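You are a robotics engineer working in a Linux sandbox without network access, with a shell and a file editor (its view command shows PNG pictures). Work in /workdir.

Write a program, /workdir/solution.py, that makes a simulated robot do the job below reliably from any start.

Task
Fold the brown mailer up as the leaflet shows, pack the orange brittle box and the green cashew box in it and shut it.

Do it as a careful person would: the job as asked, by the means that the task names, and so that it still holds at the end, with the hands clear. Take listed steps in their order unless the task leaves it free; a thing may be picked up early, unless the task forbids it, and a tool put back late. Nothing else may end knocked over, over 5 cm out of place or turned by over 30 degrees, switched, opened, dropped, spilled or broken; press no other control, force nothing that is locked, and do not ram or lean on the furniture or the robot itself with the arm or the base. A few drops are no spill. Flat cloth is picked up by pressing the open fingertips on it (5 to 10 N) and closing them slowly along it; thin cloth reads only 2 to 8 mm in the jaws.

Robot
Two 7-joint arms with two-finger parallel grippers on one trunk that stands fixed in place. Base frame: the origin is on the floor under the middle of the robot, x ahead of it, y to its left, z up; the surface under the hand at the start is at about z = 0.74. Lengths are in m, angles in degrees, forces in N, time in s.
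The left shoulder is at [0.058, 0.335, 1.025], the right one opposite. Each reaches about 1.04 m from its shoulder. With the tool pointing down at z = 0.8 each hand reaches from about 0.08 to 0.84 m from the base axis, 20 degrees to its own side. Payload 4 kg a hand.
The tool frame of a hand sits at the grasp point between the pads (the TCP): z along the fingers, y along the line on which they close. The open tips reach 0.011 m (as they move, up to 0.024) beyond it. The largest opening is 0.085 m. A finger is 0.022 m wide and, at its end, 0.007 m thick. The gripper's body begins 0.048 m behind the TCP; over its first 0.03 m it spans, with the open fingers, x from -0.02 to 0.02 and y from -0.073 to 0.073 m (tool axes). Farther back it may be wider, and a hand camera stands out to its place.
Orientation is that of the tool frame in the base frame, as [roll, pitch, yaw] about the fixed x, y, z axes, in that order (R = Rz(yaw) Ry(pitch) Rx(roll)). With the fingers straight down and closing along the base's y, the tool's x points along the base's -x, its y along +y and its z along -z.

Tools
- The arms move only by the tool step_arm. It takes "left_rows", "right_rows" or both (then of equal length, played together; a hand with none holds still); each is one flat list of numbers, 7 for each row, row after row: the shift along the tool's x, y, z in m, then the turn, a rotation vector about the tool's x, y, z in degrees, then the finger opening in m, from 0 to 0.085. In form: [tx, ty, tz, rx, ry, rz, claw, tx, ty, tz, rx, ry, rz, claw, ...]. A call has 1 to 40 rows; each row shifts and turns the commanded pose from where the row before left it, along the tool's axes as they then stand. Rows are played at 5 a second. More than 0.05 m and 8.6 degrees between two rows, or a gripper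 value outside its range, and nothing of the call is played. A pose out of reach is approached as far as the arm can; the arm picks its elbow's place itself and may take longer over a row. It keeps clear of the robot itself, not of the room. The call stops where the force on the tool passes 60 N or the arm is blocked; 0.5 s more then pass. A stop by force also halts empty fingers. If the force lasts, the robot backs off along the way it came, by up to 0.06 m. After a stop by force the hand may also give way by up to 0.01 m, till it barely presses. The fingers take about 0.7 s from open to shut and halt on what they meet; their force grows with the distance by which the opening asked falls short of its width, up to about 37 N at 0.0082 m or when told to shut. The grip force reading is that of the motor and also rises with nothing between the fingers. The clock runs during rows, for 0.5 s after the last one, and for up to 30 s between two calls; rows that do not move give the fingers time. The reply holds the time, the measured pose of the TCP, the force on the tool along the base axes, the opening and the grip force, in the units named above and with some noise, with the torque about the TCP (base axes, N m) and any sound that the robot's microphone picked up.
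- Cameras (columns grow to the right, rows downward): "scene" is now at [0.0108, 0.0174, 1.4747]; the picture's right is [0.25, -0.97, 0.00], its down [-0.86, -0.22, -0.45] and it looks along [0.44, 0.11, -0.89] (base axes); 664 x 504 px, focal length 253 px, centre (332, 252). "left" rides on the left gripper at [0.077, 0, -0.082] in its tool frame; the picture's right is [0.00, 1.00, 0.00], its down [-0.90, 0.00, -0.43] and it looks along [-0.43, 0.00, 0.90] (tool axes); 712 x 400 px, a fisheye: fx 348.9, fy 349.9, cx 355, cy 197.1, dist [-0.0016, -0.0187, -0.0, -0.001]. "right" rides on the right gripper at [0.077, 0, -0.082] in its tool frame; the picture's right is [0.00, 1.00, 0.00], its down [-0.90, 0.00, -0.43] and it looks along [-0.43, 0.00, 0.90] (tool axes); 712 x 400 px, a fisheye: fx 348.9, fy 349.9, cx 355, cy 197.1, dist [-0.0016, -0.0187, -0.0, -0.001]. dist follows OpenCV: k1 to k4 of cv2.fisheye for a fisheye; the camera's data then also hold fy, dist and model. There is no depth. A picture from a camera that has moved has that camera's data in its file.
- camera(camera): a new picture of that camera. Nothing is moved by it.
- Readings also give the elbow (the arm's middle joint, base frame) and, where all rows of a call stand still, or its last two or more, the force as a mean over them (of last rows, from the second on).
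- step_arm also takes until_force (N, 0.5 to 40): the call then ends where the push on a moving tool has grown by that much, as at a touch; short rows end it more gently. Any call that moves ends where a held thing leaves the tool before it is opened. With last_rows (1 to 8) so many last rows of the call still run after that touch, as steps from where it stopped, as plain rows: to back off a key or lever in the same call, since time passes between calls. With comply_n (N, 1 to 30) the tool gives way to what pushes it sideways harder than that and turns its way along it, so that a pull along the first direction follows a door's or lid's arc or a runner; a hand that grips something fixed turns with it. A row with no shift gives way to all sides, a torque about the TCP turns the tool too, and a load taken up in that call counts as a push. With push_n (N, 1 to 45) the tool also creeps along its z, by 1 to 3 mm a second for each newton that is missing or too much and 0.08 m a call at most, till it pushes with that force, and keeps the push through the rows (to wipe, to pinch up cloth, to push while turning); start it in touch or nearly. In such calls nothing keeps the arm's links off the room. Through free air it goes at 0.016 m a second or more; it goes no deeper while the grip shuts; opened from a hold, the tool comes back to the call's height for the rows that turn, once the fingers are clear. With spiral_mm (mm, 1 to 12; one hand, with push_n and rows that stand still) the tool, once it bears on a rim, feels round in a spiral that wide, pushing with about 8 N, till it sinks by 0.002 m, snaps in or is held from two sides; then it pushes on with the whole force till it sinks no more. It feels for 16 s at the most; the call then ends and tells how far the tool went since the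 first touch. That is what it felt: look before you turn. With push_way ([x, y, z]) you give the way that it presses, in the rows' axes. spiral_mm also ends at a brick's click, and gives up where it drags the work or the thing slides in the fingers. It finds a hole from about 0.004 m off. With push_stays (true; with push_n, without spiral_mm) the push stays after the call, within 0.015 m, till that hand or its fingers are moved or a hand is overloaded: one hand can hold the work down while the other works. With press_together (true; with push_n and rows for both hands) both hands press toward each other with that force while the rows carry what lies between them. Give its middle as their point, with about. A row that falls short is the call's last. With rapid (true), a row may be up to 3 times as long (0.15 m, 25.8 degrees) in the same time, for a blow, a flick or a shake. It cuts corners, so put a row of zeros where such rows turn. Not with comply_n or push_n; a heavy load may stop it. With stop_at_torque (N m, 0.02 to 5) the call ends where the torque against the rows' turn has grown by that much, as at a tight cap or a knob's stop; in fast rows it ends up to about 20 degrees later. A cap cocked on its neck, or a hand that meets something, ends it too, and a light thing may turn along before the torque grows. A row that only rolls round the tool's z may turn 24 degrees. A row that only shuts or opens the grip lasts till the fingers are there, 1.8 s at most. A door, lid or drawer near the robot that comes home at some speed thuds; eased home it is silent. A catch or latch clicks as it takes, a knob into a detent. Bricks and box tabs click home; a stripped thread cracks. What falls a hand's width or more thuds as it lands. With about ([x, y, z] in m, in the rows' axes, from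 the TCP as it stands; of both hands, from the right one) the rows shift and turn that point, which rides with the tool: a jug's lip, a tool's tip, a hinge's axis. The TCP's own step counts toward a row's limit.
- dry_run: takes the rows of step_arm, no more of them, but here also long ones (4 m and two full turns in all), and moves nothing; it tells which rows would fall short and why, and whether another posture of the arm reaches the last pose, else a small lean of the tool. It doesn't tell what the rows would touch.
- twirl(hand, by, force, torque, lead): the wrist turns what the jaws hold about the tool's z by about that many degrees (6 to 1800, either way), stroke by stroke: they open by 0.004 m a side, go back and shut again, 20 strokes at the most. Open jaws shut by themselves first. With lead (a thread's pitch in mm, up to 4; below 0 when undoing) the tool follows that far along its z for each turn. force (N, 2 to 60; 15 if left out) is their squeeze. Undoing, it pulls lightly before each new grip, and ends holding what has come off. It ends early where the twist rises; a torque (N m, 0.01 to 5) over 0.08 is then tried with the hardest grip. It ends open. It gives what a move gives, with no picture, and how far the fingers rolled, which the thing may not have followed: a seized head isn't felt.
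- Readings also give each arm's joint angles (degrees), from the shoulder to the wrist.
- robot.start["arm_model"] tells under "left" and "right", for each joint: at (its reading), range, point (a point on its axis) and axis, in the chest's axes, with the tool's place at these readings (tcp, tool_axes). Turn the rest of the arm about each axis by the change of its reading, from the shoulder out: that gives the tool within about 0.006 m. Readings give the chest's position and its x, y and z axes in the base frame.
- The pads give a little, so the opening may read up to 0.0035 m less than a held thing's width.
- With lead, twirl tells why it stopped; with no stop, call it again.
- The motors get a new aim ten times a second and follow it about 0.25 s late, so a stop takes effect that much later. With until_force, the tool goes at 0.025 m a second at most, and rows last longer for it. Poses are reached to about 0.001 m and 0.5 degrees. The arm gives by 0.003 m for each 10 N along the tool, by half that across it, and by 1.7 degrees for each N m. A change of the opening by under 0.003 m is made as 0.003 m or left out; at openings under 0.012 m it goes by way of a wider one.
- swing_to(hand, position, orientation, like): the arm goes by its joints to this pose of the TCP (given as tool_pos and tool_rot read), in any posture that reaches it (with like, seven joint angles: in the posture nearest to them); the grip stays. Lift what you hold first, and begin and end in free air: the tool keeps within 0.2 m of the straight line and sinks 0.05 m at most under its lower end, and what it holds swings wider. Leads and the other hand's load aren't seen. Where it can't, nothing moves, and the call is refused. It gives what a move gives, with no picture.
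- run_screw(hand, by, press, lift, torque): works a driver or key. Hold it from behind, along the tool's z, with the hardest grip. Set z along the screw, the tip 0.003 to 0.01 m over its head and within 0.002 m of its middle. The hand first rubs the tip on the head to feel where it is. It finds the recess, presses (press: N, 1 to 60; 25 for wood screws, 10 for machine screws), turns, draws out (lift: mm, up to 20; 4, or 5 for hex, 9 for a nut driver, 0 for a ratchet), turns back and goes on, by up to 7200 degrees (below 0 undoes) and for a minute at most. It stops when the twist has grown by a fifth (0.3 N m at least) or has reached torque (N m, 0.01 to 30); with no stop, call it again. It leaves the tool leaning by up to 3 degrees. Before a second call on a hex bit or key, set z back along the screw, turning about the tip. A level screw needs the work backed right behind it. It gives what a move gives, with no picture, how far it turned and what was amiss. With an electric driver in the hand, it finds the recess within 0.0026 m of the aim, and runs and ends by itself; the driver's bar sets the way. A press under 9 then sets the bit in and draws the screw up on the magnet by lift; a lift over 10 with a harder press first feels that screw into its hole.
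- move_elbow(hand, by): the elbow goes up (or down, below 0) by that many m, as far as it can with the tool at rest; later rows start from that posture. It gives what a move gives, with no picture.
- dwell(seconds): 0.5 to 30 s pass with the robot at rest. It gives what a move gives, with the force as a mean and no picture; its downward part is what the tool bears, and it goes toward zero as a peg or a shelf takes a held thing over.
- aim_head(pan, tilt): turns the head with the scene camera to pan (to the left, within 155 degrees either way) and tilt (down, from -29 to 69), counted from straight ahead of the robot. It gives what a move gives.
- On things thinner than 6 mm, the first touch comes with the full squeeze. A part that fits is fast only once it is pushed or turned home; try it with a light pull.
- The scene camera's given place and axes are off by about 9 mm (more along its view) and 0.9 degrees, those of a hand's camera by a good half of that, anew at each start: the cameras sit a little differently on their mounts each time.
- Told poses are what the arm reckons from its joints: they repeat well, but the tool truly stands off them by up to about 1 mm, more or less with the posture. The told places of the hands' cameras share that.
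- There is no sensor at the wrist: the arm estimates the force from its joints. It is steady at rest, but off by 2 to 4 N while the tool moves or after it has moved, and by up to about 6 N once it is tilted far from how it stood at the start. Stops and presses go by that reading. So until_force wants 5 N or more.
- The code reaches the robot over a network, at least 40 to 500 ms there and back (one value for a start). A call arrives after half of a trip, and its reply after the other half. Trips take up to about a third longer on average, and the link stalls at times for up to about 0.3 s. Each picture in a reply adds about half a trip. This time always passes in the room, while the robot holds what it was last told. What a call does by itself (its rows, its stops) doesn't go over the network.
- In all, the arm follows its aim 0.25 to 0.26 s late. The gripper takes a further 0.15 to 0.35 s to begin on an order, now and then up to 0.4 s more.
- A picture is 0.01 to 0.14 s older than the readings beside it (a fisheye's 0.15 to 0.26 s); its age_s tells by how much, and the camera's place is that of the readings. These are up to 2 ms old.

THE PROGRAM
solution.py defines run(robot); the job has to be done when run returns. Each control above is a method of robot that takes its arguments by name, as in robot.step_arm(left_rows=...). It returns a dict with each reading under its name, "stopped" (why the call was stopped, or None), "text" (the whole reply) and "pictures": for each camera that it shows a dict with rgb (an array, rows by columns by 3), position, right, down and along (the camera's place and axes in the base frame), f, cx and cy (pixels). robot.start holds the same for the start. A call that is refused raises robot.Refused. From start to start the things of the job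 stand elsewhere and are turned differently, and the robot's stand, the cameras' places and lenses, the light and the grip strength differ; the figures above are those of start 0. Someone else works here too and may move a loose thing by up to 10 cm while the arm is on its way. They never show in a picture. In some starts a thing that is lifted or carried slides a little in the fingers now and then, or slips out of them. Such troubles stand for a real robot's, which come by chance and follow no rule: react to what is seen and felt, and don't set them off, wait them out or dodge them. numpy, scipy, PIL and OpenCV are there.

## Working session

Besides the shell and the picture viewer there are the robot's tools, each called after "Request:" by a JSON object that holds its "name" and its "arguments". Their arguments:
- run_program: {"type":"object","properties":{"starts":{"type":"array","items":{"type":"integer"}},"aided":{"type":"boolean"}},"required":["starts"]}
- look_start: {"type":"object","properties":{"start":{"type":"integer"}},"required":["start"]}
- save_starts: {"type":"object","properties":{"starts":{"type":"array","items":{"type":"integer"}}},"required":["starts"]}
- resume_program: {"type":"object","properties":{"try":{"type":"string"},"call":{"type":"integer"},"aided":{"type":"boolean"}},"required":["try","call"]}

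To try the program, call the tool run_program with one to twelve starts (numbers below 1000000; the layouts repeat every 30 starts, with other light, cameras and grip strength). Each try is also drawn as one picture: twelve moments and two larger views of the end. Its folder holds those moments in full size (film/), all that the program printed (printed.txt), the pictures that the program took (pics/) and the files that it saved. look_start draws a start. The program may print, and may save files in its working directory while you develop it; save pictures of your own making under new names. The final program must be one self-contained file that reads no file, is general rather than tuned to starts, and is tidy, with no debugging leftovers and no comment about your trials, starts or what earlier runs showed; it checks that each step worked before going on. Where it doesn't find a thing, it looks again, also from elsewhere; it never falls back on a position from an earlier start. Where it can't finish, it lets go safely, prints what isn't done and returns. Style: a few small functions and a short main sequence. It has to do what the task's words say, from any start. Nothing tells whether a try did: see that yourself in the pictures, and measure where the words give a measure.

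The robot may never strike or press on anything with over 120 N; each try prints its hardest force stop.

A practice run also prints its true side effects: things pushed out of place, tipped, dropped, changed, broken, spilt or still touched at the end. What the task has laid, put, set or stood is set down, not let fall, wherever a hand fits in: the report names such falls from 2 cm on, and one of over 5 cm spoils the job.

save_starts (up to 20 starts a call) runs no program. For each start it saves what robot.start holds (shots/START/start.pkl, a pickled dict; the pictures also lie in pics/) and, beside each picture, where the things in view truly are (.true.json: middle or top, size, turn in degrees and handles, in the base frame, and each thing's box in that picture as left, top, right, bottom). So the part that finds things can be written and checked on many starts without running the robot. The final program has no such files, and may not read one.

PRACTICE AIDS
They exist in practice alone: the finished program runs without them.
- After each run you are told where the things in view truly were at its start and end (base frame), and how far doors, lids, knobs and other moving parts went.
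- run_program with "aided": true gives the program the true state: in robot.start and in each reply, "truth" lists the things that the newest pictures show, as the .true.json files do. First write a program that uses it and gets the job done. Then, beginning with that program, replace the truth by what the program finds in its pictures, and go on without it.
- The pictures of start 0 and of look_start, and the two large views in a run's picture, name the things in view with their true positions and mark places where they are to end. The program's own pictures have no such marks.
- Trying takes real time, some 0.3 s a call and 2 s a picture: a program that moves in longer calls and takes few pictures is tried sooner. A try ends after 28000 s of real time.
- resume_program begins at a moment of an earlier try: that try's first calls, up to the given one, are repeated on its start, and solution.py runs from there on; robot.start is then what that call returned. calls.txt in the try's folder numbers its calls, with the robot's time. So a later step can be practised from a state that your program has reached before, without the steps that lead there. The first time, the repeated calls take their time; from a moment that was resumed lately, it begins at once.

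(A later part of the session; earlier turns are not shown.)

```bash
cd /workdir && ls && cat lib.py && cat dbg.py
```

```text
c.py
c2.py
cam.py
chk.py
dbg.py
e1.py
e2.py
e3.py
e4.py
e5.py
e6.py
e7.py
e8.py
e9.py
flt
geo.py
kin.py
lg
lib.py
m.png
m2.png
mk.sh
pics
room.py
runs
shots
solution.py
start0
steps.py
tab.py
v1.py
import re

import numpy as np
from scipy.spatial.transform import Rotation as Rot

TABLE = 0.740
DOWN = np.diag([-1.0, 1.0, -1.0])


def rot(axis, deg):
    return Rot.from_euler(axis, deg, degrees=True).as_matrix()


def reach(w):
    """How far the fingertips stand beyond the TCP at opening w."""
    return 0.011 + np.sqrt(0.0575 ** 2 - (w / 2 - 0.0057) ** 2) - 0.044


class Rig:
    def __init__(self, robot):
        self.robot = robot
        self.last = robot.start
        self.aim = {}
        for h in ('left', 'right'):
            self.sync(h)
            self.aim[h] = self.aim[h][:2] + (float(np.clip(self.last[h + '_width'], 0, 0.085)),)

    def measured(self, h):
        r = self.last
        return np.array(r[h + '_tool_pos']), rot('xyz', r[h + '_tool_rot'])

    def sync(self, h):
        self.aim[h] = self.measured(h) + (self.aim[h][2] if h in self.aim else 0,)

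    def resume(self, h, poses):
        """After a stop, take up the commanded pose where the robot has left it."""
        why = self.last['stopped']
        row = re.search(r'row (\d+)', why)
        k = min(int(row.group(1)), len(poses) - 1) if row else len(poses) - 1
        (a, Ra, _), (b, Rb, w) = poses[k - 1], poses[k]
        p, R = self.measured(h)
        if "row's line" in why:
            t = (p - a) @ (b - a) / max((b - a) @ (b - a), 1e-12)
            p, R = a + t * (b - a), Ra @ Rot.from_rotvec(np.clip(t, 0, 1) * Rot.from_matrix(Ra.T @ Rb).as_rotvec()).as_matrix()
        self.aim[h] = (p, R, w)

    def play(self, left=None, right=None, step=0.03, turn=8.0, again=3, **opts):
        paths = {h: p for h, p in (('left', left), ('right', right)) if p}
        count = max(len(p) for p in paths.values())
        poses = {h: [] for h in paths}
        at = {h: self.aim[h] for h in paths}
        for i in range(count):
            to = {h: p[min(i, len(p) - 1)] for h, p in paths.items()}
            rv = {h: Rot.from_matrix(at[h][1].T @ to[h][1]).as_rotvec() for h in paths}
            n = max(1, *(int(np.ceil(max(np.linalg.norm(to[h][0] - at[h][0]) / step,
                                         np.degrees(np.linalg.norm(rv[h])) / turn) - 1e-6)) for h in paths))
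            for h in paths:
                for t in np.arange(1, n + 1) / n:
                    poses[h].append((at[h][0] + t * (to[h][0] - at[h][0]),
                                     at[h][1] @ Rot.from_rotvec(t * rv[h]).as_matrix(),
                                     at[h][2] + t * (to[h][2] - at[h][2])))
            at = to
        for i in range(0, len(next(iter(poses.values()))), 40):
            rows = {}
            before = dict(self.aim)
            for h in paths:
                rows[h + '_rows'] = []
                for p, R, w in poses[h][i:i + 40]:
                    p0, R0, _ = self.aim[h]
                    rows[h + '_rows'] += [float(x) for x in (*R0.T @ (p - p0), *Rot.from_matrix(R0.T @ R).as_rotvec(degrees=True), np.clip(w, 0, 0.085))]
                    self.aim[h] = (p, R, w)
            self.last = self.robot.step_arm(**rows, **opts)
            why = self.last['stopped']
            if why:
                for h in self.aim:
                    self.resume(h, [before[h]] + poses.get(h, [before[h]])[i if h in paths else 0:][:40])
                if 'left the tool' in why and again:
                    done = i + int(re.search(r'row (\d+)', why).group(1)) - 1
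                    rest = {h: poses[h][done:] if h in paths else [before[h]] for h in self.aim}
                    note('   (again)')
                    return self.play(**rest, step=step, turn=turn, again=again - 1, **opts)
                break
            for h in paths:
                if any(key.startswith(h + ' hand out of reach') for key in self.last):
                    self.sync(h)
        return self.last


class Frame:
    """The mailer's frame: u to the right, v toward the lid, z up from the table, in mm."""

    def __init__(self, x, y, yaw):
        self.o = np.array([x, y, TABLE])
        self.yaw = yaw
        self.R = rot('z', yaw)

    def point(self, p):
        return self.o + self.R @ (np.array(p, float) / 1000)

    def pose(self, tip, R, w=0.0, side=0):
        R = self.R @ R
        return self.point(tip) - R @ [0, side * w / 2, reach(w)], R, w

    def tip(self, p, R, w=0.0, side=0):
        return 1000 * self.R.T @ (p + R @ [0, side * w / 2, reach(w)] - self.o)


def tool(cam, lean_to=0, lean=0):
    """Fingers down with the camera toward bearing `cam`; the wrist leans by `lean` toward bearing `lean_to`."""
    return rot('z', lean_to) @ rot('y', lean) @ rot('z', cam - lean_to + 180) @ DOWN


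def cs(deg):
    return np.cos(np.radians(deg)), np.sin(np.radians(deg))


def hinge(u, v, du, dv):
    return np.array([u, v, 1.35]), np.array([du, dv, 0.0])


WALL = {1: hinge(0, 61.5, 1, 0), -1: hinge(0, -61.5, -1, 0)}
LID, FLAP = hinge(0, 124.5, 1, 0), hinge(0, 244, 1, 0)
EAR, WING = hinge(100, 0, 0, -1), hinge(91.8, 0, 0, -1)
OUTER, TOP, INNER = hinge(103.3, 0, 0, -1), hinge(166.2, 0, 0, -1), hinge(173.1, 0, 0, -1)


def folded(u, v, *turns):
    """Place and normal of the blank's underside at (u, v) after the (hinge, angle) turns, outermost first."""
    p, n = np.array([u, v, 0.0]), np.array([0, 0, -1.0])
    for (point, axis), angle in turns:
        R = Rot.from_rotvec(axis * angle, degrees=True)
        p, n = point + R.apply(p - point), R.apply(n)
    return p, n


class Hand:
    """One hand. Places and bearings are given as for the right hand; the left hand mirrors them."""

    def __init__(self, rig, name):
        self.rig, self.name = rig, name
        self.s = 1 if name == 'right' else -1

    def at(self, tip, cam=270, to=0, lean=0, w=0, side=0, spin=0):
        if self.s < 0:
            cam, to = 180 - cam, 180 - to
        return self.rig.box.pose([self.s * tip[0], tip[1], tip[2]], rot('x', spin) @ tool(cam, to, lean), w / 1000, self.s * side)

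    def touch(self, spot, cam=270, to=0, lean=0, gap=0):
        """The pose in which the shut fingertips touch the card at `spot`, a place and a normal."""
        p, n = spot
        return self.at(p + n * (gap + np.abs(n @ tool(cam, to, lean)) @ [11, 7, 0]), cam, to, lean)

    def move(self, *poses, **opts):
        return self.rig.play(**{self.name: list(poses)}, **opts)

    def bearing(self, R):
        """The camera's bearing, counted without a jump over the wrist's range of roll."""
        R = self.rig.box.R.T @ R
        x = Rot.align_vectors([[0, 0, -1]], [R[:, 2]])[0].apply(R[:, 0])
        return (np.degrees(np.arctan2(x[1], self.s * x[0])) + 45) % 360 - 45

    def route(self, goal, height):
        """Up to `height` (mm), across, and down to `goal`."""
        p, R, w = self.rig.aim[self.name]
        z = TABLE + height / 1000
        a, b = np.r_[p[:2], max(p[2], z)], np.r_[goal[0][:2], max(goal[0][2], z)]
        way = [(a, R, w)]
        c0, c1 = self.bearing(R), self.bearing(goal[1])
        if abs(c1 - c0) > 120:
            way += [(a + t * (b - a), self.at([0, 0, 0], c0 + t * (c1 - c0))[1], goal[2]) for t in (1 / 3, 2 / 3)]
        return way + [(b, goal[1], goal[2]), goal]

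    def go(self, goal, height=150):
        return self.move(*self.route(goal, height), step=0.045, turn=8.5)

LOG = open('log.txt', 'w') if __import__('os').getcwd() != '/workdir' else None

np.set_printoptions(suppress=True)
SHORT = {'front wall':'F','back wall':'B','lid':'LID','left front ear':'lfe','right front ear':'rfe','left back ear':'lbe','right back ear':'rbe','left outer wall':'lo','left wall top':'lt','left inner wall':'li','right outer wall':'ro','right wall top':'rt','right inner wall':'ri','left lid wing':'lw','right lid wing':'rw','tuck flap':'T'}
QLOG = None; SEEN = {}
def truth_frame(r):
    t = [t for t in r['truth'] if t['name'] == 'brown mailer'][0]
    return Frame(t['centre'][0], t['centre'][1], t['yaw'])
def say(rig, tag=''):
    box = rig.box
    r = rig.last
    s = f"[{tag}]"
    for h in ('left', 'right'):
        s += f" {h[0].upper()}" + ','.join(f'{x:.0f}' for x in box.tip(*rig.measured(h), r[h+'_width'])) + (f" w{r[h+'_width']*1000:.0f}" if r[h+'_width']>0.001 else '') + " f" + ','.join(f'{x:.0f}' for x in box.R.T @ r[h+'_force'])
    if r['stopped']: s += ' STOP ' + str(r['stopped'])[11:270]
    for k in r:
        if not k.startswith(('left_','right_','chest','head','stop','t','pictures')) and 'allow a turn' not in k and k not in ('taken','arm_model') and not k.startswith('hardest') or 'the ' in k and 'allow a turn' not in k: s += f' <{k}: {r[k]}>'
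    for h in ('left', 'right'):
        e = np.linalg.norm(rig.aim[h][0] - rig.measured(h)[0])
        if e > 0.025: s += f" !!{h} off {e*1000:.0f} q{r[h+'_joint angles']}"
    if r['left_elbow'][1] > 0.38: s += f" ELB{r['left_elbow'][1]:.2f}"
    if QLOG: s += ' q' + ','.join(f'{x:.0f}' for x in r[QLOG+'_joint angles']) + ' e' + ','.join(f'{x:.2f}' for x in r[QLOG+'_elbow'])
    extra = [l for l in r['text'].split('\n') if ':' not in l or l.split(':')[0] not in r]
    s += ' '.join(l[:200] for l in extra if l != 'taken' and not l.startswith('stopped') and 'leant' not in l) + ' |'
    for t in r.get('truth') or []:
        n = t['name'][13:]
        if t['name'] == 'brown mailer': s += " M" + ','.join(f'{x:.0f}' for x in 1000*box.R.T@(np.array(t['centre'])-box.o)) + f" y{t['yaw']-box.yaw:.0f}" + (f" tilt{t['tilt']}" if t['tilt'] else '')
    now = {SHORT.get(t['name'][13:], t['name'][13:]): t['now'] for t in r.get('truth') or [] if 'now' in t}
    for k in sorted(now):
        if abs(now[k] - SEEN.get(k, 0)) >= 1.5: s += f' {k}={now[k]:.0f}'; SEEN[k] = now[k]
    print(s, file=LOG, flush=True)
    if r['stopped'] and ('passed its limit' in r['stopped'] or 'blocked' in r['stopped']): raise SystemExit
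def snap(rig, *cams):
    for c in cams:
        r = rig.robot.camera(camera=c)
        note('  all:', ' '.join(f"{SHORT.get(t['name'][13:])}={t['now']:.0f}" for t in r.get('truth') or [] if 'now' in t))
def start_no():
    return int(__import__('os').getcwd().split('start')[-1])
def angles(rig):
    return {SHORT.get(t['name'][13:]): t['now'] for t in rig.last.get('truth') or [] if 'now' in t}
def note(*a):
    print(*a, file=LOG, flush=True)
FLAT = {'front wall':(0,-93.3),'back wall':(0,93),'lid':(0,184.3),'left outer wall':(-134.8,0),'right outer wall':(134.8,0),'left inner wall':(-204.3,0),'right inner wall':(204.3,0)}
def true_frame(r):
    """Pose of the mailer from the truth, with the yaw refined by the hinge pivots."""
    T = r['truth']; m = [t for t in T if t['name'] == 'brown mailer'][0]
    c = np.array(m['centre'][:2]); y0 = m['yaw']; a = []
    for t in T:
        n = t['name'][13:]
        if n in FLAT:
            d = np.array(t['centre'][:2]) - c; e = rot('z', y0)[:2, :2] @ FLAT[n]
            x = (e[0]*d[1]-e[1]*d[0]) / (np.linalg.norm(e)*np.linalg.norm(d))
            if abs(x) < 0.03 and np.linalg.norm(d) > 0.05: a.append((np.degrees(x), d @ d))
    a = np.array(a + [(0, 0.02)])
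    return Frame(*c, y0 + np.clip(np.average(a[:, 0], weights=a[:, 1]), -0.5, 0.5))
def locate(rig):
    if not any(t['name'] == 'brown mailer' for t in rig.last['truth']): note('no truth'); return rig.box
    rig.box = true_frame(rig.last)
    return rig.box
```

```bash
cd /workdir && cat steps.py && cat e7.py && cat e5.py && cat chk.py && cat c.py && cat mk.sh lg
```

```text
def drag(rig, L, R, x, y):
    """Slide the blank under two fingertips until it lies square at (x, y)."""
    for _ in range(6):
        box = locate(rig)
        turn = (-90 - box.yaw + 180) % 360 - 180
        if abs(turn) < 2 and np.linalg.norm(box.o[:2] - [x, y]) < 0.008:
            return
        part = min(1, 50 / max(abs(turn), 1))
        mid = Frame(0, 0, box.yaw + part * turn / 2)
        pair = max(([(135, 0), (-135, 0)], [(0, 185), (0, -85)]), key=lambda p: abs((mid.R @ [*np.subtract(*p), 0])[1]))
        pair = sorted(pair, key=lambda p: (mid.R @ [*p, 0])[1])
        hub = np.array([0, 0.065, 0])
        start, end = box.o + box.R @ hub, np.array([x + hub[1], y, TABLE])
        def poses(t, z):
            f = Frame(0, 0, box.yaw + t * part * turn)
            f.o = start + (end - start) * (t if part == 1 else min(1, 2 * t)) - f.R @ hub
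            return [(f.point([*p, z]) + [0, 0, reach(0)], DOWN, 0) for p in pair]
        rig.box = Frame(x, y, -90)
        r, l = poses(0, 20)
        rig.play(right=R.route(r, 120), left=L.route(l, 120))
        way = [poses(0, -2)] + [poses(t, -2) for t in np.linspace(0, 1, 7)] + [poses(1, 60)]
        rig.play(right=[p[0] for p in way[:-1]], left=[p[1] for p in way[:-1]], step=0.015); say(rig, 'dragged')
        rig.play(right=[way[-1][0]], left=[way[-1][1]])


def hold(H, tip, depth=14, height=120, **how):
    H.go(H.at([*tip, 25], **how), height)
    H.move(H.at([*tip, 8 - depth if how.get('lean') else 2 - depth], **how))


def upper(spot):
    return spot[0] - 2.7 * spot[1], -spot[1]


def raise_wall(rig, A, H, e):
    """A lifts the ear of the back (e = 1) or front (e = -1) wall and then the wall by that ear; H holds the base."""
    hold(H, (20, 32 * e), 22, cam=270, to=-15 if e > 0 else 5, lean=42); say(rig, 'hold')
    cam = 180 - 90 * e
    def at(u, z, lean=8, w=50): return A.at([u, 92 * e, z], cam, 0, lean, w, e)
    A.go(at(169, 15))
    A.move(at(169, -1), at(152, -1), step=0.004); say(rig, 'edge')
    A.move(*[at(92 + 60 * cs(a)[0], 60 * cs(a)[1] - 0.5) for a in (5, 10, 20, 30, 40, 50, 58)]); say(rig, 'ear58')
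    A.move(at(150, 50), at(175, 42, 20), at(175, 10, 45), at(128, 10, 45)); say(rig, 'under')
    def grip(a, w=0, out=0):
        tip = rot('x', e * a) @ [119 + out, 30 * e, 19 + out] + [0, 61.5 * e, 1.4]
        return A.at(tip, cam, 0, 45, w, spin=e * a)
    A.move(grip(0, 24), grip(0, 12), grip(0), grip(0), grip(0)); say(rig, 'pinch')
    top = 62 if e > 0 else 50
    A.move(*map(grip, np.linspace(0, top, 8))); say(rig, f'wall')
    A.move(*map(grip, np.linspace(top, top / 2, 4)), grip(top / 2, 30), grip(top / 2, 30), grip(top / 2, 30, 35)); say(rig, 'let go')
    def press(a): return A.touch(upper(folded(150, e * 78, (EAR, a), (WALL[e], 23))), cam, 0, 20)
    A.move(A.at([150, e * 75, 75], cam, 0, 20), press(40), press(15), press(-7)); say(rig, 'flat')
    A.move(press(50)); say(rig, 'up')


def crease_back(rig, A, H):
    hold(H, (55, -92), 22, 80, cam=270, to=-45, lean=45); say(rig, 'hold')
    def at(a, u=130):
        spot = folded(np.interp(a, [82, 92], [u, 10]), np.interp(a, [82, 92], [200, 112]), (WALL[1], a))
        return A.touch(spot, 90, np.interp(a, [50, 82, 92], [0, 20, 70]), np.interp(a, [82, 92, 120], [50, 30, 15]), np.interp(a, [20, 80], [14, 0]))
    A.go(at(20, 185), 130); A.move(at(20)); say(rig, 'behind')
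    for a0, a in ((20, 60), (60, 82), (82, 92), (92, 110), (110, 125), (125, 139)):
        A.move(*map(at, np.linspace(a0, a, 7))); say(rig, f'B{a}')
    rig.last = rig.robot.dwell(seconds=10); say(rig, 'held')
    A.move(*map(at, (120, 100, 92)), A.at([10, 140, 60], 90, 70, 30)); say(rig, 'off')
    A.move(A.at([220, 130, 80], 90, 40, 30)); say(rig, 'out')


def crease_front(rig, A, H):
    hold(H, (15, 11), 18, 120, cam=270, to=0, lean=28); say(rig, 'hold')
    def at(a):
        c, s = cs(a)
        r = np.interp(a, [80, 110], [63, 48])
        return A.at([30, -61.5 - r * c - 12.5, 1.4 + r * s - np.interp(a, [20, 80, 110], [12, 17, 0])], 270, 0, np.interp(a, [20, 90], [0, 25]))
    A.go(A.at([30, -145, 8]), 120); say(rig, 'behind')
    for a0, a in ((17, 90), (90, 105), (105, 120), (120, 141)):
        A.move(*map(at, np.linspace(a0, a, 8))); say(rig, f'F{a}')
    rig.last = rig.robot.dwell(seconds=10); say(rig, 'held')
    A.move(at(100), at(60)); say(rig, 'off')
    park(rig, A, H)


def fold_ear(rig, A, e, wall=77):
    def at(a, d=47):
        spot = folded(100 + d, e * 77, (EAR, a), (WALL[e], wall))
        if e > 0:
            return A.touch(spot, 270, np.interp(a, [0, 45, 145], [45, 15, -15]), np.interp(a, [90, 145], [43, 35]))
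        return A.touch(spot, 270, np.interp(a, [0, 45, 145], [-30, 0, 25]), 28)
    A.go(at(-15, 70 + 20 * e), 110); A.move(at(-15)); say(rig, 'behind')
    for a0, a in ((-15, 45), (45, 100), (100, 150)):
        A.move(*map(at, np.linspace(a0, a, 7))); say(rig, f'ear{e}_{a}')
    rig.last = rig.robot.dwell(seconds=10)
    A.move(*map(at, (130, 110, 90, 70)), at(60, 60)); say(rig, 'off')


def fold_ears(rig, A, H):
    hold(H, (20, 0), 15, 120, cam=270, to=0, lean=15); say(rig, 'hold')
    for e in (1, -1):
        fold_ear(rig, A, e)
    park(rig, A, H)


def park(rig, *hands):
    rig.play(**{h.name: h.route(h.at([170, -50, 140], 270, 0, 10), 110) for h in hands}, step=0.045, turn=8.5); say(rig, 'parked')


def lift_side(rig, A, H):
    hold(H, (25, 0), 20, 120, cam=270, to=0, lean=15); say(rig, 'hold')
    def outer(u, z): return A.at([u, 0, z], 270, 0, 8, 50, -1)
    A.go(outer(245, 15))
    A.move(outer(245, -1), outer(230, -1), step=0.004); say(rig, 'edge')
    def arc(a):
        r = np.interp(a, [25, 45], [66, 63])
        return outer(164 + r * cs(a)[0], r * cs(a)[1] - 0.5)
    for part in ((5, 10, 20), (25, 30), (40,), (50, 55)):
        A.move(*map(arc, part)); say(rig, f'side{part[-1]}')
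    A.move(outer(225, 55), outer(270, 55), A.at([255, 0, 40], 270, 0, 30), A.at([255, 0, 8], 270, 0, 30)); say(rig, 'behind')
    for part in ((0, 10, 20), (30, 40, 50), (60, 70, 80, 90)):
        A.move(*[side_pose(A, a, 25) for a in part]); say(rig, f'up{part[-1]}')
    A.move(*[side_pose(A, a, 25) for a in (70, 50, 35)]); say(rig, 'back')


def side_pose(A, a, b, w=0):
    top = min(b - 10, 90)
    p, n = folded(218, 0, (INNER, b - top), (TOP, top), (OUTER, a))
    lean = np.interp(a, [30, 85], [30, 0])
    out = np.array([cs(lean)[0], 0, -cs(lean)[1]])
    return A.at(p + 4.5 * (n * abs(n @ out) + out), 270, 0, lean, w, 1)


def hold_ears(rig, H):
    def at(z, w): return H.at([100, 0, z], 180, w=w)
    H.go(at(80, 85), 110); say(rig, 'above')
    H.move(at(68, 85), at(59, 85), step=0.004); say(rig, 'on ears')
    for part in ((81, 77, 73), (69, 65, 61), (57, 53, 53, 53)):
        H.move(*[at(np.interp(w, [53, 85], [49, 58]), w) for w in part]); say(rig, f'ears{part[-1]}')


def roll_side(rig, A):
    A.move(*[side_pose(A, a, 30) for a in (50, 60, 70, 80, 90)], *[side_pose(A, 90, 30, w) for w in (15, 30, 45, 60, 75, 75)]); say(rig, 'fork')
    A.move(*[side_pose(A, 90, x, 75) for x in np.linspace(30, 135, 15)]); say(rig, f'over')
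    def at(u, z, w, side=0): return A.at([u, 30, z], 270, 270, 33, w, side)
    A.move(at(66, 33, 75, 1), *[at(u, 27, w, 1) for u, w in ((70, 65), (74, 55), (74, 45), (74, 37), (74, 32), (74, 32))]); say(rig, 'outer')
    A.move(*[at(105, 22, w, -1) for w in (26, 22, 18, 14, 8.3, 8.3, 8.3)]); say(rig, 'inner')
    A.move(at(97, -5, 8.3), step=0.003); say(rig, 'press')
    for shut in (6, 6, 3, 0):
        clicked = 'click' in rig.last.get('heard', '')
        A.move(*[at(97, -7, 14)] * 5); say(rig, 'loose')
        if clicked or 'click' in rig.last.get('heard', ''):
            break
        A.move(*[at(97, -6, shut)] * 5); say(rig, 'shut')
    A.move(at(99, 10, 14), at(100, 20, 25), at(100, 24, 40), at(100, 24, 40), at(100, 90, 40)); say(rig, 'up')


def fold_side(rig, A, H, first):
    lift_side(rig, A, H)
    H.move(H.at([25, 0, 60], 270, 0, 15)); locate(rig)
    if first:
        hold_ears(rig, H)
    else:
        H.move(H.at([55, 0, 60], 270, 0, 10), H.at([55, 0, 20], 270, 0, 10), H.at([55, 0, -4], 270, 0, 10)); say(rig, 'hold')
    roll_side(rig, A)
    if first:
        H.move(H.at([100, -4, 64], 180, w=53), H.at([100, -15, 90], 180, w=53)); say(rig, 'free')
    park(rig, A, H)

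def run(robot):
    global QLOG
    rig = Rig(robot); L, R = Hand(rig, 'left'), Hand(rig, 'right')
    locate(rig); fold_side(rig, R, L, True); snap(rig, 'scene')
    note('-----'); QLOG = 'left'
    locate(rig); fold_side(rig, L, R, False); snap(rig, 'scene')

def locate(rig):
    if not any(t['name'] == 'brown mailer' for t in rig.last['truth']): note('no truth')
    rig.box = true_frame(rig.last)
    return rig.box

def run(robot):
    rig = Rig(robot); L, R = Hand(rig, 'left'), Hand(rig, 'right')
    drag(rig, L, R, 0.485, -0.22)
    raise_wall(rig, R, L, 1)
    if angles(rig)['B'] < 15: return
    locate(rig); crease_back(rig, R, L)
    locate(rig); raise_wall(rig, R, L, -1)
    if angles(rig)['F'] < 12: return
    locate(rig); crease_front(rig, R, L)
    locate(rig); fold_ears(rig, R, L)
    global QLOG; QLOG = 'left'
    locate(rig); fold_ears(rig, L, R)
    QLOG = None
    locate(rig); fold_side(rig, R, L)
"""Dry check: run step functions against a fake rig and print clearances (whole paths for go())."""
import sys, types, numpy as np, geo, solution as S
from scipy.spatial.transform import Rotation as Rot
S.note=lambda *a:0; S.angles=lambda r:{}
def worst(rig,h,poses,near=4):
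    out={}; at=rig.aim[h]; other=rig.aim['left' if h=='right' else 'right']
    tree=geo.cKDTree(geo.cloud(other,rig.box)[0][::3])
    for k,to in enumerate(poses):
        rv=Rot.from_matrix(at[1].T@to[1]).as_rotvec(); n=int(max(np.linalg.norm(to[0]-at[0])/0.012,np.linalg.norm(rv)/0.1))+1
        for t in np.arange(1,n+1)/n:
            P,ids=geo.cloud((at[0]+t*(to[0]-at[0]),at[1]@Rot.from_rotvec(t*rv).as_matrix(),round(at[2]+t*(to[2]-at[2]),2)),rig.box); P,ids=P[::3],ids[::3]
            d=geo.panel_dist(P,rig.ang); d['HAND']=tree.query(P,distance_upper_bound=30)[0]-8; d['table']=np.where(ids<4,9,P[:,2])
            for name,v in d.items():
                i=v.argmin()
                if name=='base' and ids[i]<4: continue
                if v[i]<min(near,out.get(name,(99,))[0]): out[name]=(v[i],geo.NAMES[ids[i]],k)
        at=to
    return ' '.join(f'{n}/{p}@{k}:{v:.0f}' for n,(v,p,k) in out.items())
class Fake(S.Rig):
    def __init__(s):
        s.box=S.Frame(0.485,-0.22,-90); s.ang={}; s.last={'stopped':None}
        s.aim={'left':s.box.pose([-220,-40,200],S.DOWN),'right':s.box.pose([220,-40,200],S.DOWN)}
        s.robot=types.SimpleNamespace(dwell=lambda **k:{'time':0},camera=lambda **k:0)
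    def play(s,left=None,right=None,**k):
        for h,p in (('left',left),('right',right)):
            if p:
                if k.get('step')==0.045:
                    w=worst(s,h,p)
                    if w: print('   PATH',h,w)
                d=min(np.linalg.norm(q[0]-0.313*q[1][:,2]-[0.058,0.335 if h=='left' else -0.335,1.025]) for q in p)
                if d<0.285: print(f'   WRIST {h} {d:.3f}')
                s.aim[h]=p[-1]
def make(table,near=6,draw=(),ang={},show='LR'):
    rig=Fake(); ims=[]; rig.ang.update(ang)
    def say(rig,tag=''):
        rig.ang.update(table.get(tag,{})); print(tag,geo.report(rig.box,rig.aim['left'],rig.aim['right'],rig.ang,near))
        if tag in draw:
            import cv2; ims.append(geo.draw(rig.box,rig.aim['left'],rig.aim['right'],rig.ang)); cv2.imwrite('m.png',np.vstack(ims))
    S.say=say
    return rig,S.Hand(rig,'left'),S.Hand(rig,'right')
def _hold(H,tip,depth=0,height=120,**how): H.go(H.at([*tip,25],**how),height); H.move(H.at([*tip,6],**how))
S.hold=_hold
from chk import *
import re
S.locate=lambda r:0
t={'fork':dict(lo=90,li=25,lt=5),'over':dict(li=118,lt=17),'inner':dict(li=90,lt=90),'back':dict(lo=38,li=20)}
rig,L,R=make(t,ang=dict(B=85,F=85,lbe=88,lfe=88,rbe=90,rfe=90,ro=90,ri=90,rt=90),near=6)
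rig.aim['left']=L.at([170,-50,140],270,0,10); rig.aim['right']=R.at([170,-50,140],270,0,10)
S.fold_side(rig,L,R,False)
#!/bin/bash
cat lib.py dbg.py steps.py $1 > solution.py; python3 -c "import solution"
#!/bin/bash
cut -c1-${2:-260} $(ls -d /workdir/runs/* | tail -${1:-1} | head -1)/log.txt
```

```bash
cd /workdir && cat geo.py && ls runs | tail -20
```

```text
"""Point-cloud model of the hand (tool frame, mm) and of the mailer's panels."""
import numpy as np, cv2
from functools import lru_cache
from scipy.spatial import cKDTree
from lib import rot, reach
def prism(poly,x0,x1,s=2.5):
    poly=np.array(poly,float); pts=[]
    for a,b in zip(poly,np.roll(poly,-1,0)):
        n=max(1,int(np.linalg.norm(b-a)/s)); pts+=[a+(b-a)*i/n for i in range(n)]
    pts=np.array(pts); xs=np.linspace(x0,x1,max(2,int((x1-x0)/s)+1))
    out=[np.c_[np.full(len(pts),x),pts] for x in xs]
    g=np.array([(y,z) for y in np.arange(poly[:,0].min(),poly[:,0].max(),s*1.5) for z in np.arange(poly[:,1].min(),poly[:,1].max(),s*1.5) if cv2.pointPolygonTest(poly.astype(np.float32),(float(y),float(z)),False)>0]).reshape(-1,2)
    out+=[np.c_[np.full(len(g),x),g] for x in (x0,x1)]
    return np.vstack(out)
def hull(cs):
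    pts=np.array([(y+r*np.cos(a),z+r*np.sin(a)) for y,z,r in cs for a in np.arange(0,6.28,0.5)],np.float32)
    return cv2.convexHull(pts)[:,0]
def cyl(r,z0,z1,s=5,ry=None):
    a=np.linspace(0,2*np.pi,int(2*np.pi*r/s),endpoint=False); ry=ry or r
    P=[np.c_[r*np.cos(a),ry*np.sin(a),np.full(len(a),z)] for z in np.linspace(z0,z1,int(abs(z1-z0)/s)+1)]
    P+=[np.c_[f*r*np.cos(a),f*ry*np.sin(a),np.full(len(a),z1)] for f in (0.85,0.7,0.5,0.3)]
    return np.vstack(P)
NAMES=['padP','padN','folP','folN','link','body','cam','wrist']
@lru_cache(200)
def hand(wmm):
    h=wmm/2; t=reach(wmm/1000)*1000; parts=[]
    ang=np.arctan2(h-5.7,t+33)-np.arctan2(37,44); 
    de=(30.6+31.5*np.cos(-ang)+4.1*np.sin(-ang), -83.5+31.5*np.sin(-ang)-4.1*np.cos(-ang))
    for i,sg in enumerate((1,-1)):
        m=np.array([1,sg,1])
        parts.append((i,prism([(h,t),(h+7,t),(h+7,t-37.5),(h,t-37.5)],-11,11,1.5)*m))
        parts.append((2+i,prism([(h+7,t-3),(h+11.5,t-5),(h+13.5,t-33),(h+7,t-37)],-9,9)*m))
        parts.append((2+i,prism(hull([(h+7.5,t-42,6),(h+25.5,t-47,6),(h+11,t-35,3)]),-13.5,13.5)*m))
        parts.append((4,prism(hull([(h+7.5,t-42,6),(13.2,-77.5,6)]),-18.5,18.5,4)*m))
        parts.append((4,prism(hull([(h+25.5,t-47,6),(*de,8)]),-13.5,13.5,4)*m))
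        parts.append((4,prism(hull([(30.6,-83.5,7),(*de,6.5)]),-13.5,13.5,4)*m))
    parts.append((5,cyl(37.5,-142,-92,ry=40))); parts.append((5,prism([(-42,-92),(-36,-66),(-18,-48),(18,-48),(36,-66),(42,-92)],-18,18,4)))
    parts.append((5,prism([(-20,-72),(20,-72),(20,-112),(-20,-112)],-56,-30,4)))
    c=prism([(-15,0),(15,0),(15,-28),(-15,-28)],-14,14,4)@rot('y',-25.5).T+[77,0,-82]
    parts.append((6,c)); parts.append((6,prism([(-46,-143),(46,-143),(46,-170),(-46,-170)],40,75,5)))
    parts.append((7,cyl(45,-350,-142,8)))
    return np.vstack([p for _,p in parts]), np.concatenate([np.full(len(p),i) for i,p in parts])

T=1.35
def mir(p): return [(-x,y) for x,y in p]
EAR=[(100,63),(158,63),(160,65),(160,106),(135,120),(100,123)]
WING=[(91.8,128),(100,128.5),(114,135),(126,146),(138,162),(147,179),(147,220),(91.8,238)]
PANELS={'base':(None,None,None,[(-103.3,-61.5),(103.3,-61.5),(103.3,61.5),(-103.3,61.5)]),
 'F':('base',(0,-61.5),(-1,0),[(-101,-61.5),(101,-61.5),(101,-124),(-101,-124)]),
 'B':('base',(0,61.5),(1,0),[(-101,61.5),(101,61.5),(101,124.5),(-101,124.5)]),
 'LID':('B',(0,124.5),(1,0),[(-92,124.5),(92,124.5),(92,244),(-92,244)]),
 'T':('LID',(0,244),(1,0),[(-88,244),(88,244),(88,288),(83,299),(72,303.5),(-72,303.5),(-83,299),(-88,288)])}
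for n,s in (('r',1),('l',-1)):
    f=(lambda p:p) if s>0 else mir
    PANELS[n+'be']=('B',(s*100,0),(0,-s),f(EAR)); PANELS[n+'fe']=('F',(s*100,0),(0,-s),f([(x,-y) for x,y in EAR]))
    PANELS[n+'w']=('LID',(s*91.8,0),(0,-s),f(WING))
    PANELS[n+'o']=('base',(s*103.3,0),(0,-s),f([(103.3,-62),(166.2,-62.5),(166.2,62.5),(103.3,62)]))
    PANELS[n+'t']=(n+'o',(s*166.2,0),(0,-s),f([(166.2,-60),(173.1,-60),(173.1,60),(166.2,60)]))
    PANELS[n+'i']=(n+'t',(s*173.1,0),(0,-s),f([(173.1,-59),(235.5,-56),(235.5,56),(173.1,59)]))
from scipy.spatial.transform import Rotation as Rot
def frames(ang):
    F={'base':(np.eye(3),np.array([0,0,T]))}
    for n,(par,pt,ax,_) in PANELS.items():
        if par is None: continue
        Q=Rot.from_rotvec(np.array([*ax,0])*ang.get(n,0),degrees=True).as_matrix(); p=np.array([*pt,0.])
        R,t=F[par]; F[n]=(R@Q,R@(p-Q@p)+t)
    return F
def panel_dist(P,ang):
    out={}
    for n,(R,t) in frames(ang).items():
        L=(P-t)@R; poly=np.array(PANELS[n][3],float)
        if cv2.contourArea(poly.astype(np.float32),True)<0: poly=poly[::-1]
        e=np.roll(poly,-1,0)-poly; N=np.c_[e[:,1],-e[:,0]]; N/=np.linalg.norm(N,axis=1)[:,None]
        d2=(L[:,:2]@N.T-(poly*N).sum(1)).max(1); dz=np.abs(L[:,2])-T
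        out[n]=np.where((d2>0)&(dz>0),np.hypot(d2,dz),np.maximum(d2,dz))
    return out
def cloud(pose,box):
    p,R,w=pose; H,ids=hand(round(w*1000)); return H@(box.R.T@R).T+1000*box.R.T@(p-box.o),ids
def report(box,left=None,right=None,ang={},near=6):
    s=''; C={}
    for h,pose in (('L',left),('R',right)):
        if pose is None: continue
        P,ids=C[h]=cloud(pose,box); d=panel_dist(P,ang); d['table']=P[:,2]; s+=f' {h}:'
        for n,v in d.items():
            for grp in (ids<2,ids>=2):
                i=np.flatnonzero(grp)[v[grp].argmin()]
                if v[i]<near: s+=f' {n}/{NAMES[ids[i]]} {v[i]:.1f}'
    if len(C)==2:
        d,j=cKDTree(C['L'][0]).query(C['R'][0]); i=d.argmin()
        s+=f" | hands {d[i]:.0f} (L {NAMES[C['L'][1][j[i]]]}, R {NAMES[C['R'][1][i]]})"
    return s
def draw(box,left=None,right=None,ang={},sc=0.9):
    ims=[]
    for ax in ((0,2),(1,2),(0,1)):
        im=np.full((int(420*sc),int(520*sc),3),255,np.uint8); off=np.array([260,40 if ax[1]==2 else 180])
        px=lambda P: np.c_[(P[:,ax[0]]+off[0])*sc,(420-P[:,ax[1]]-off[1])*sc].astype(np.int32)
        for pose,col in ((left,(255,120,0)),(right,(0,0,255))):
            if pose is None: continue
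            q=px(cloud(pose,box)[0]); q=q[(q[:,0]>=0)&(q[:,1]>=0)&(q[:,0]<im.shape[1])&(q[:,1]<im.shape[0])]; im[q[:,1],q[:,0]]=col
        for n,(R,t) in frames(ang).items():
            cv2.polylines(im,[px(np.c_[PANELS[n][3],np.zeros(len(PANELS[n][3]))]@R.T+t)],True,(0,110,0),1)
        ims.append(im)
    return np.hstack(ims)
025_start2
026_start2
027_start2
028_start2
029_start2
030_start2
031_start2
032_start2
033_start2
034_start2
035_start2
036_start2
037_start2
038_start2
039_start2
040_start2
041_start2
042_start2
043_start2
044_start2
```

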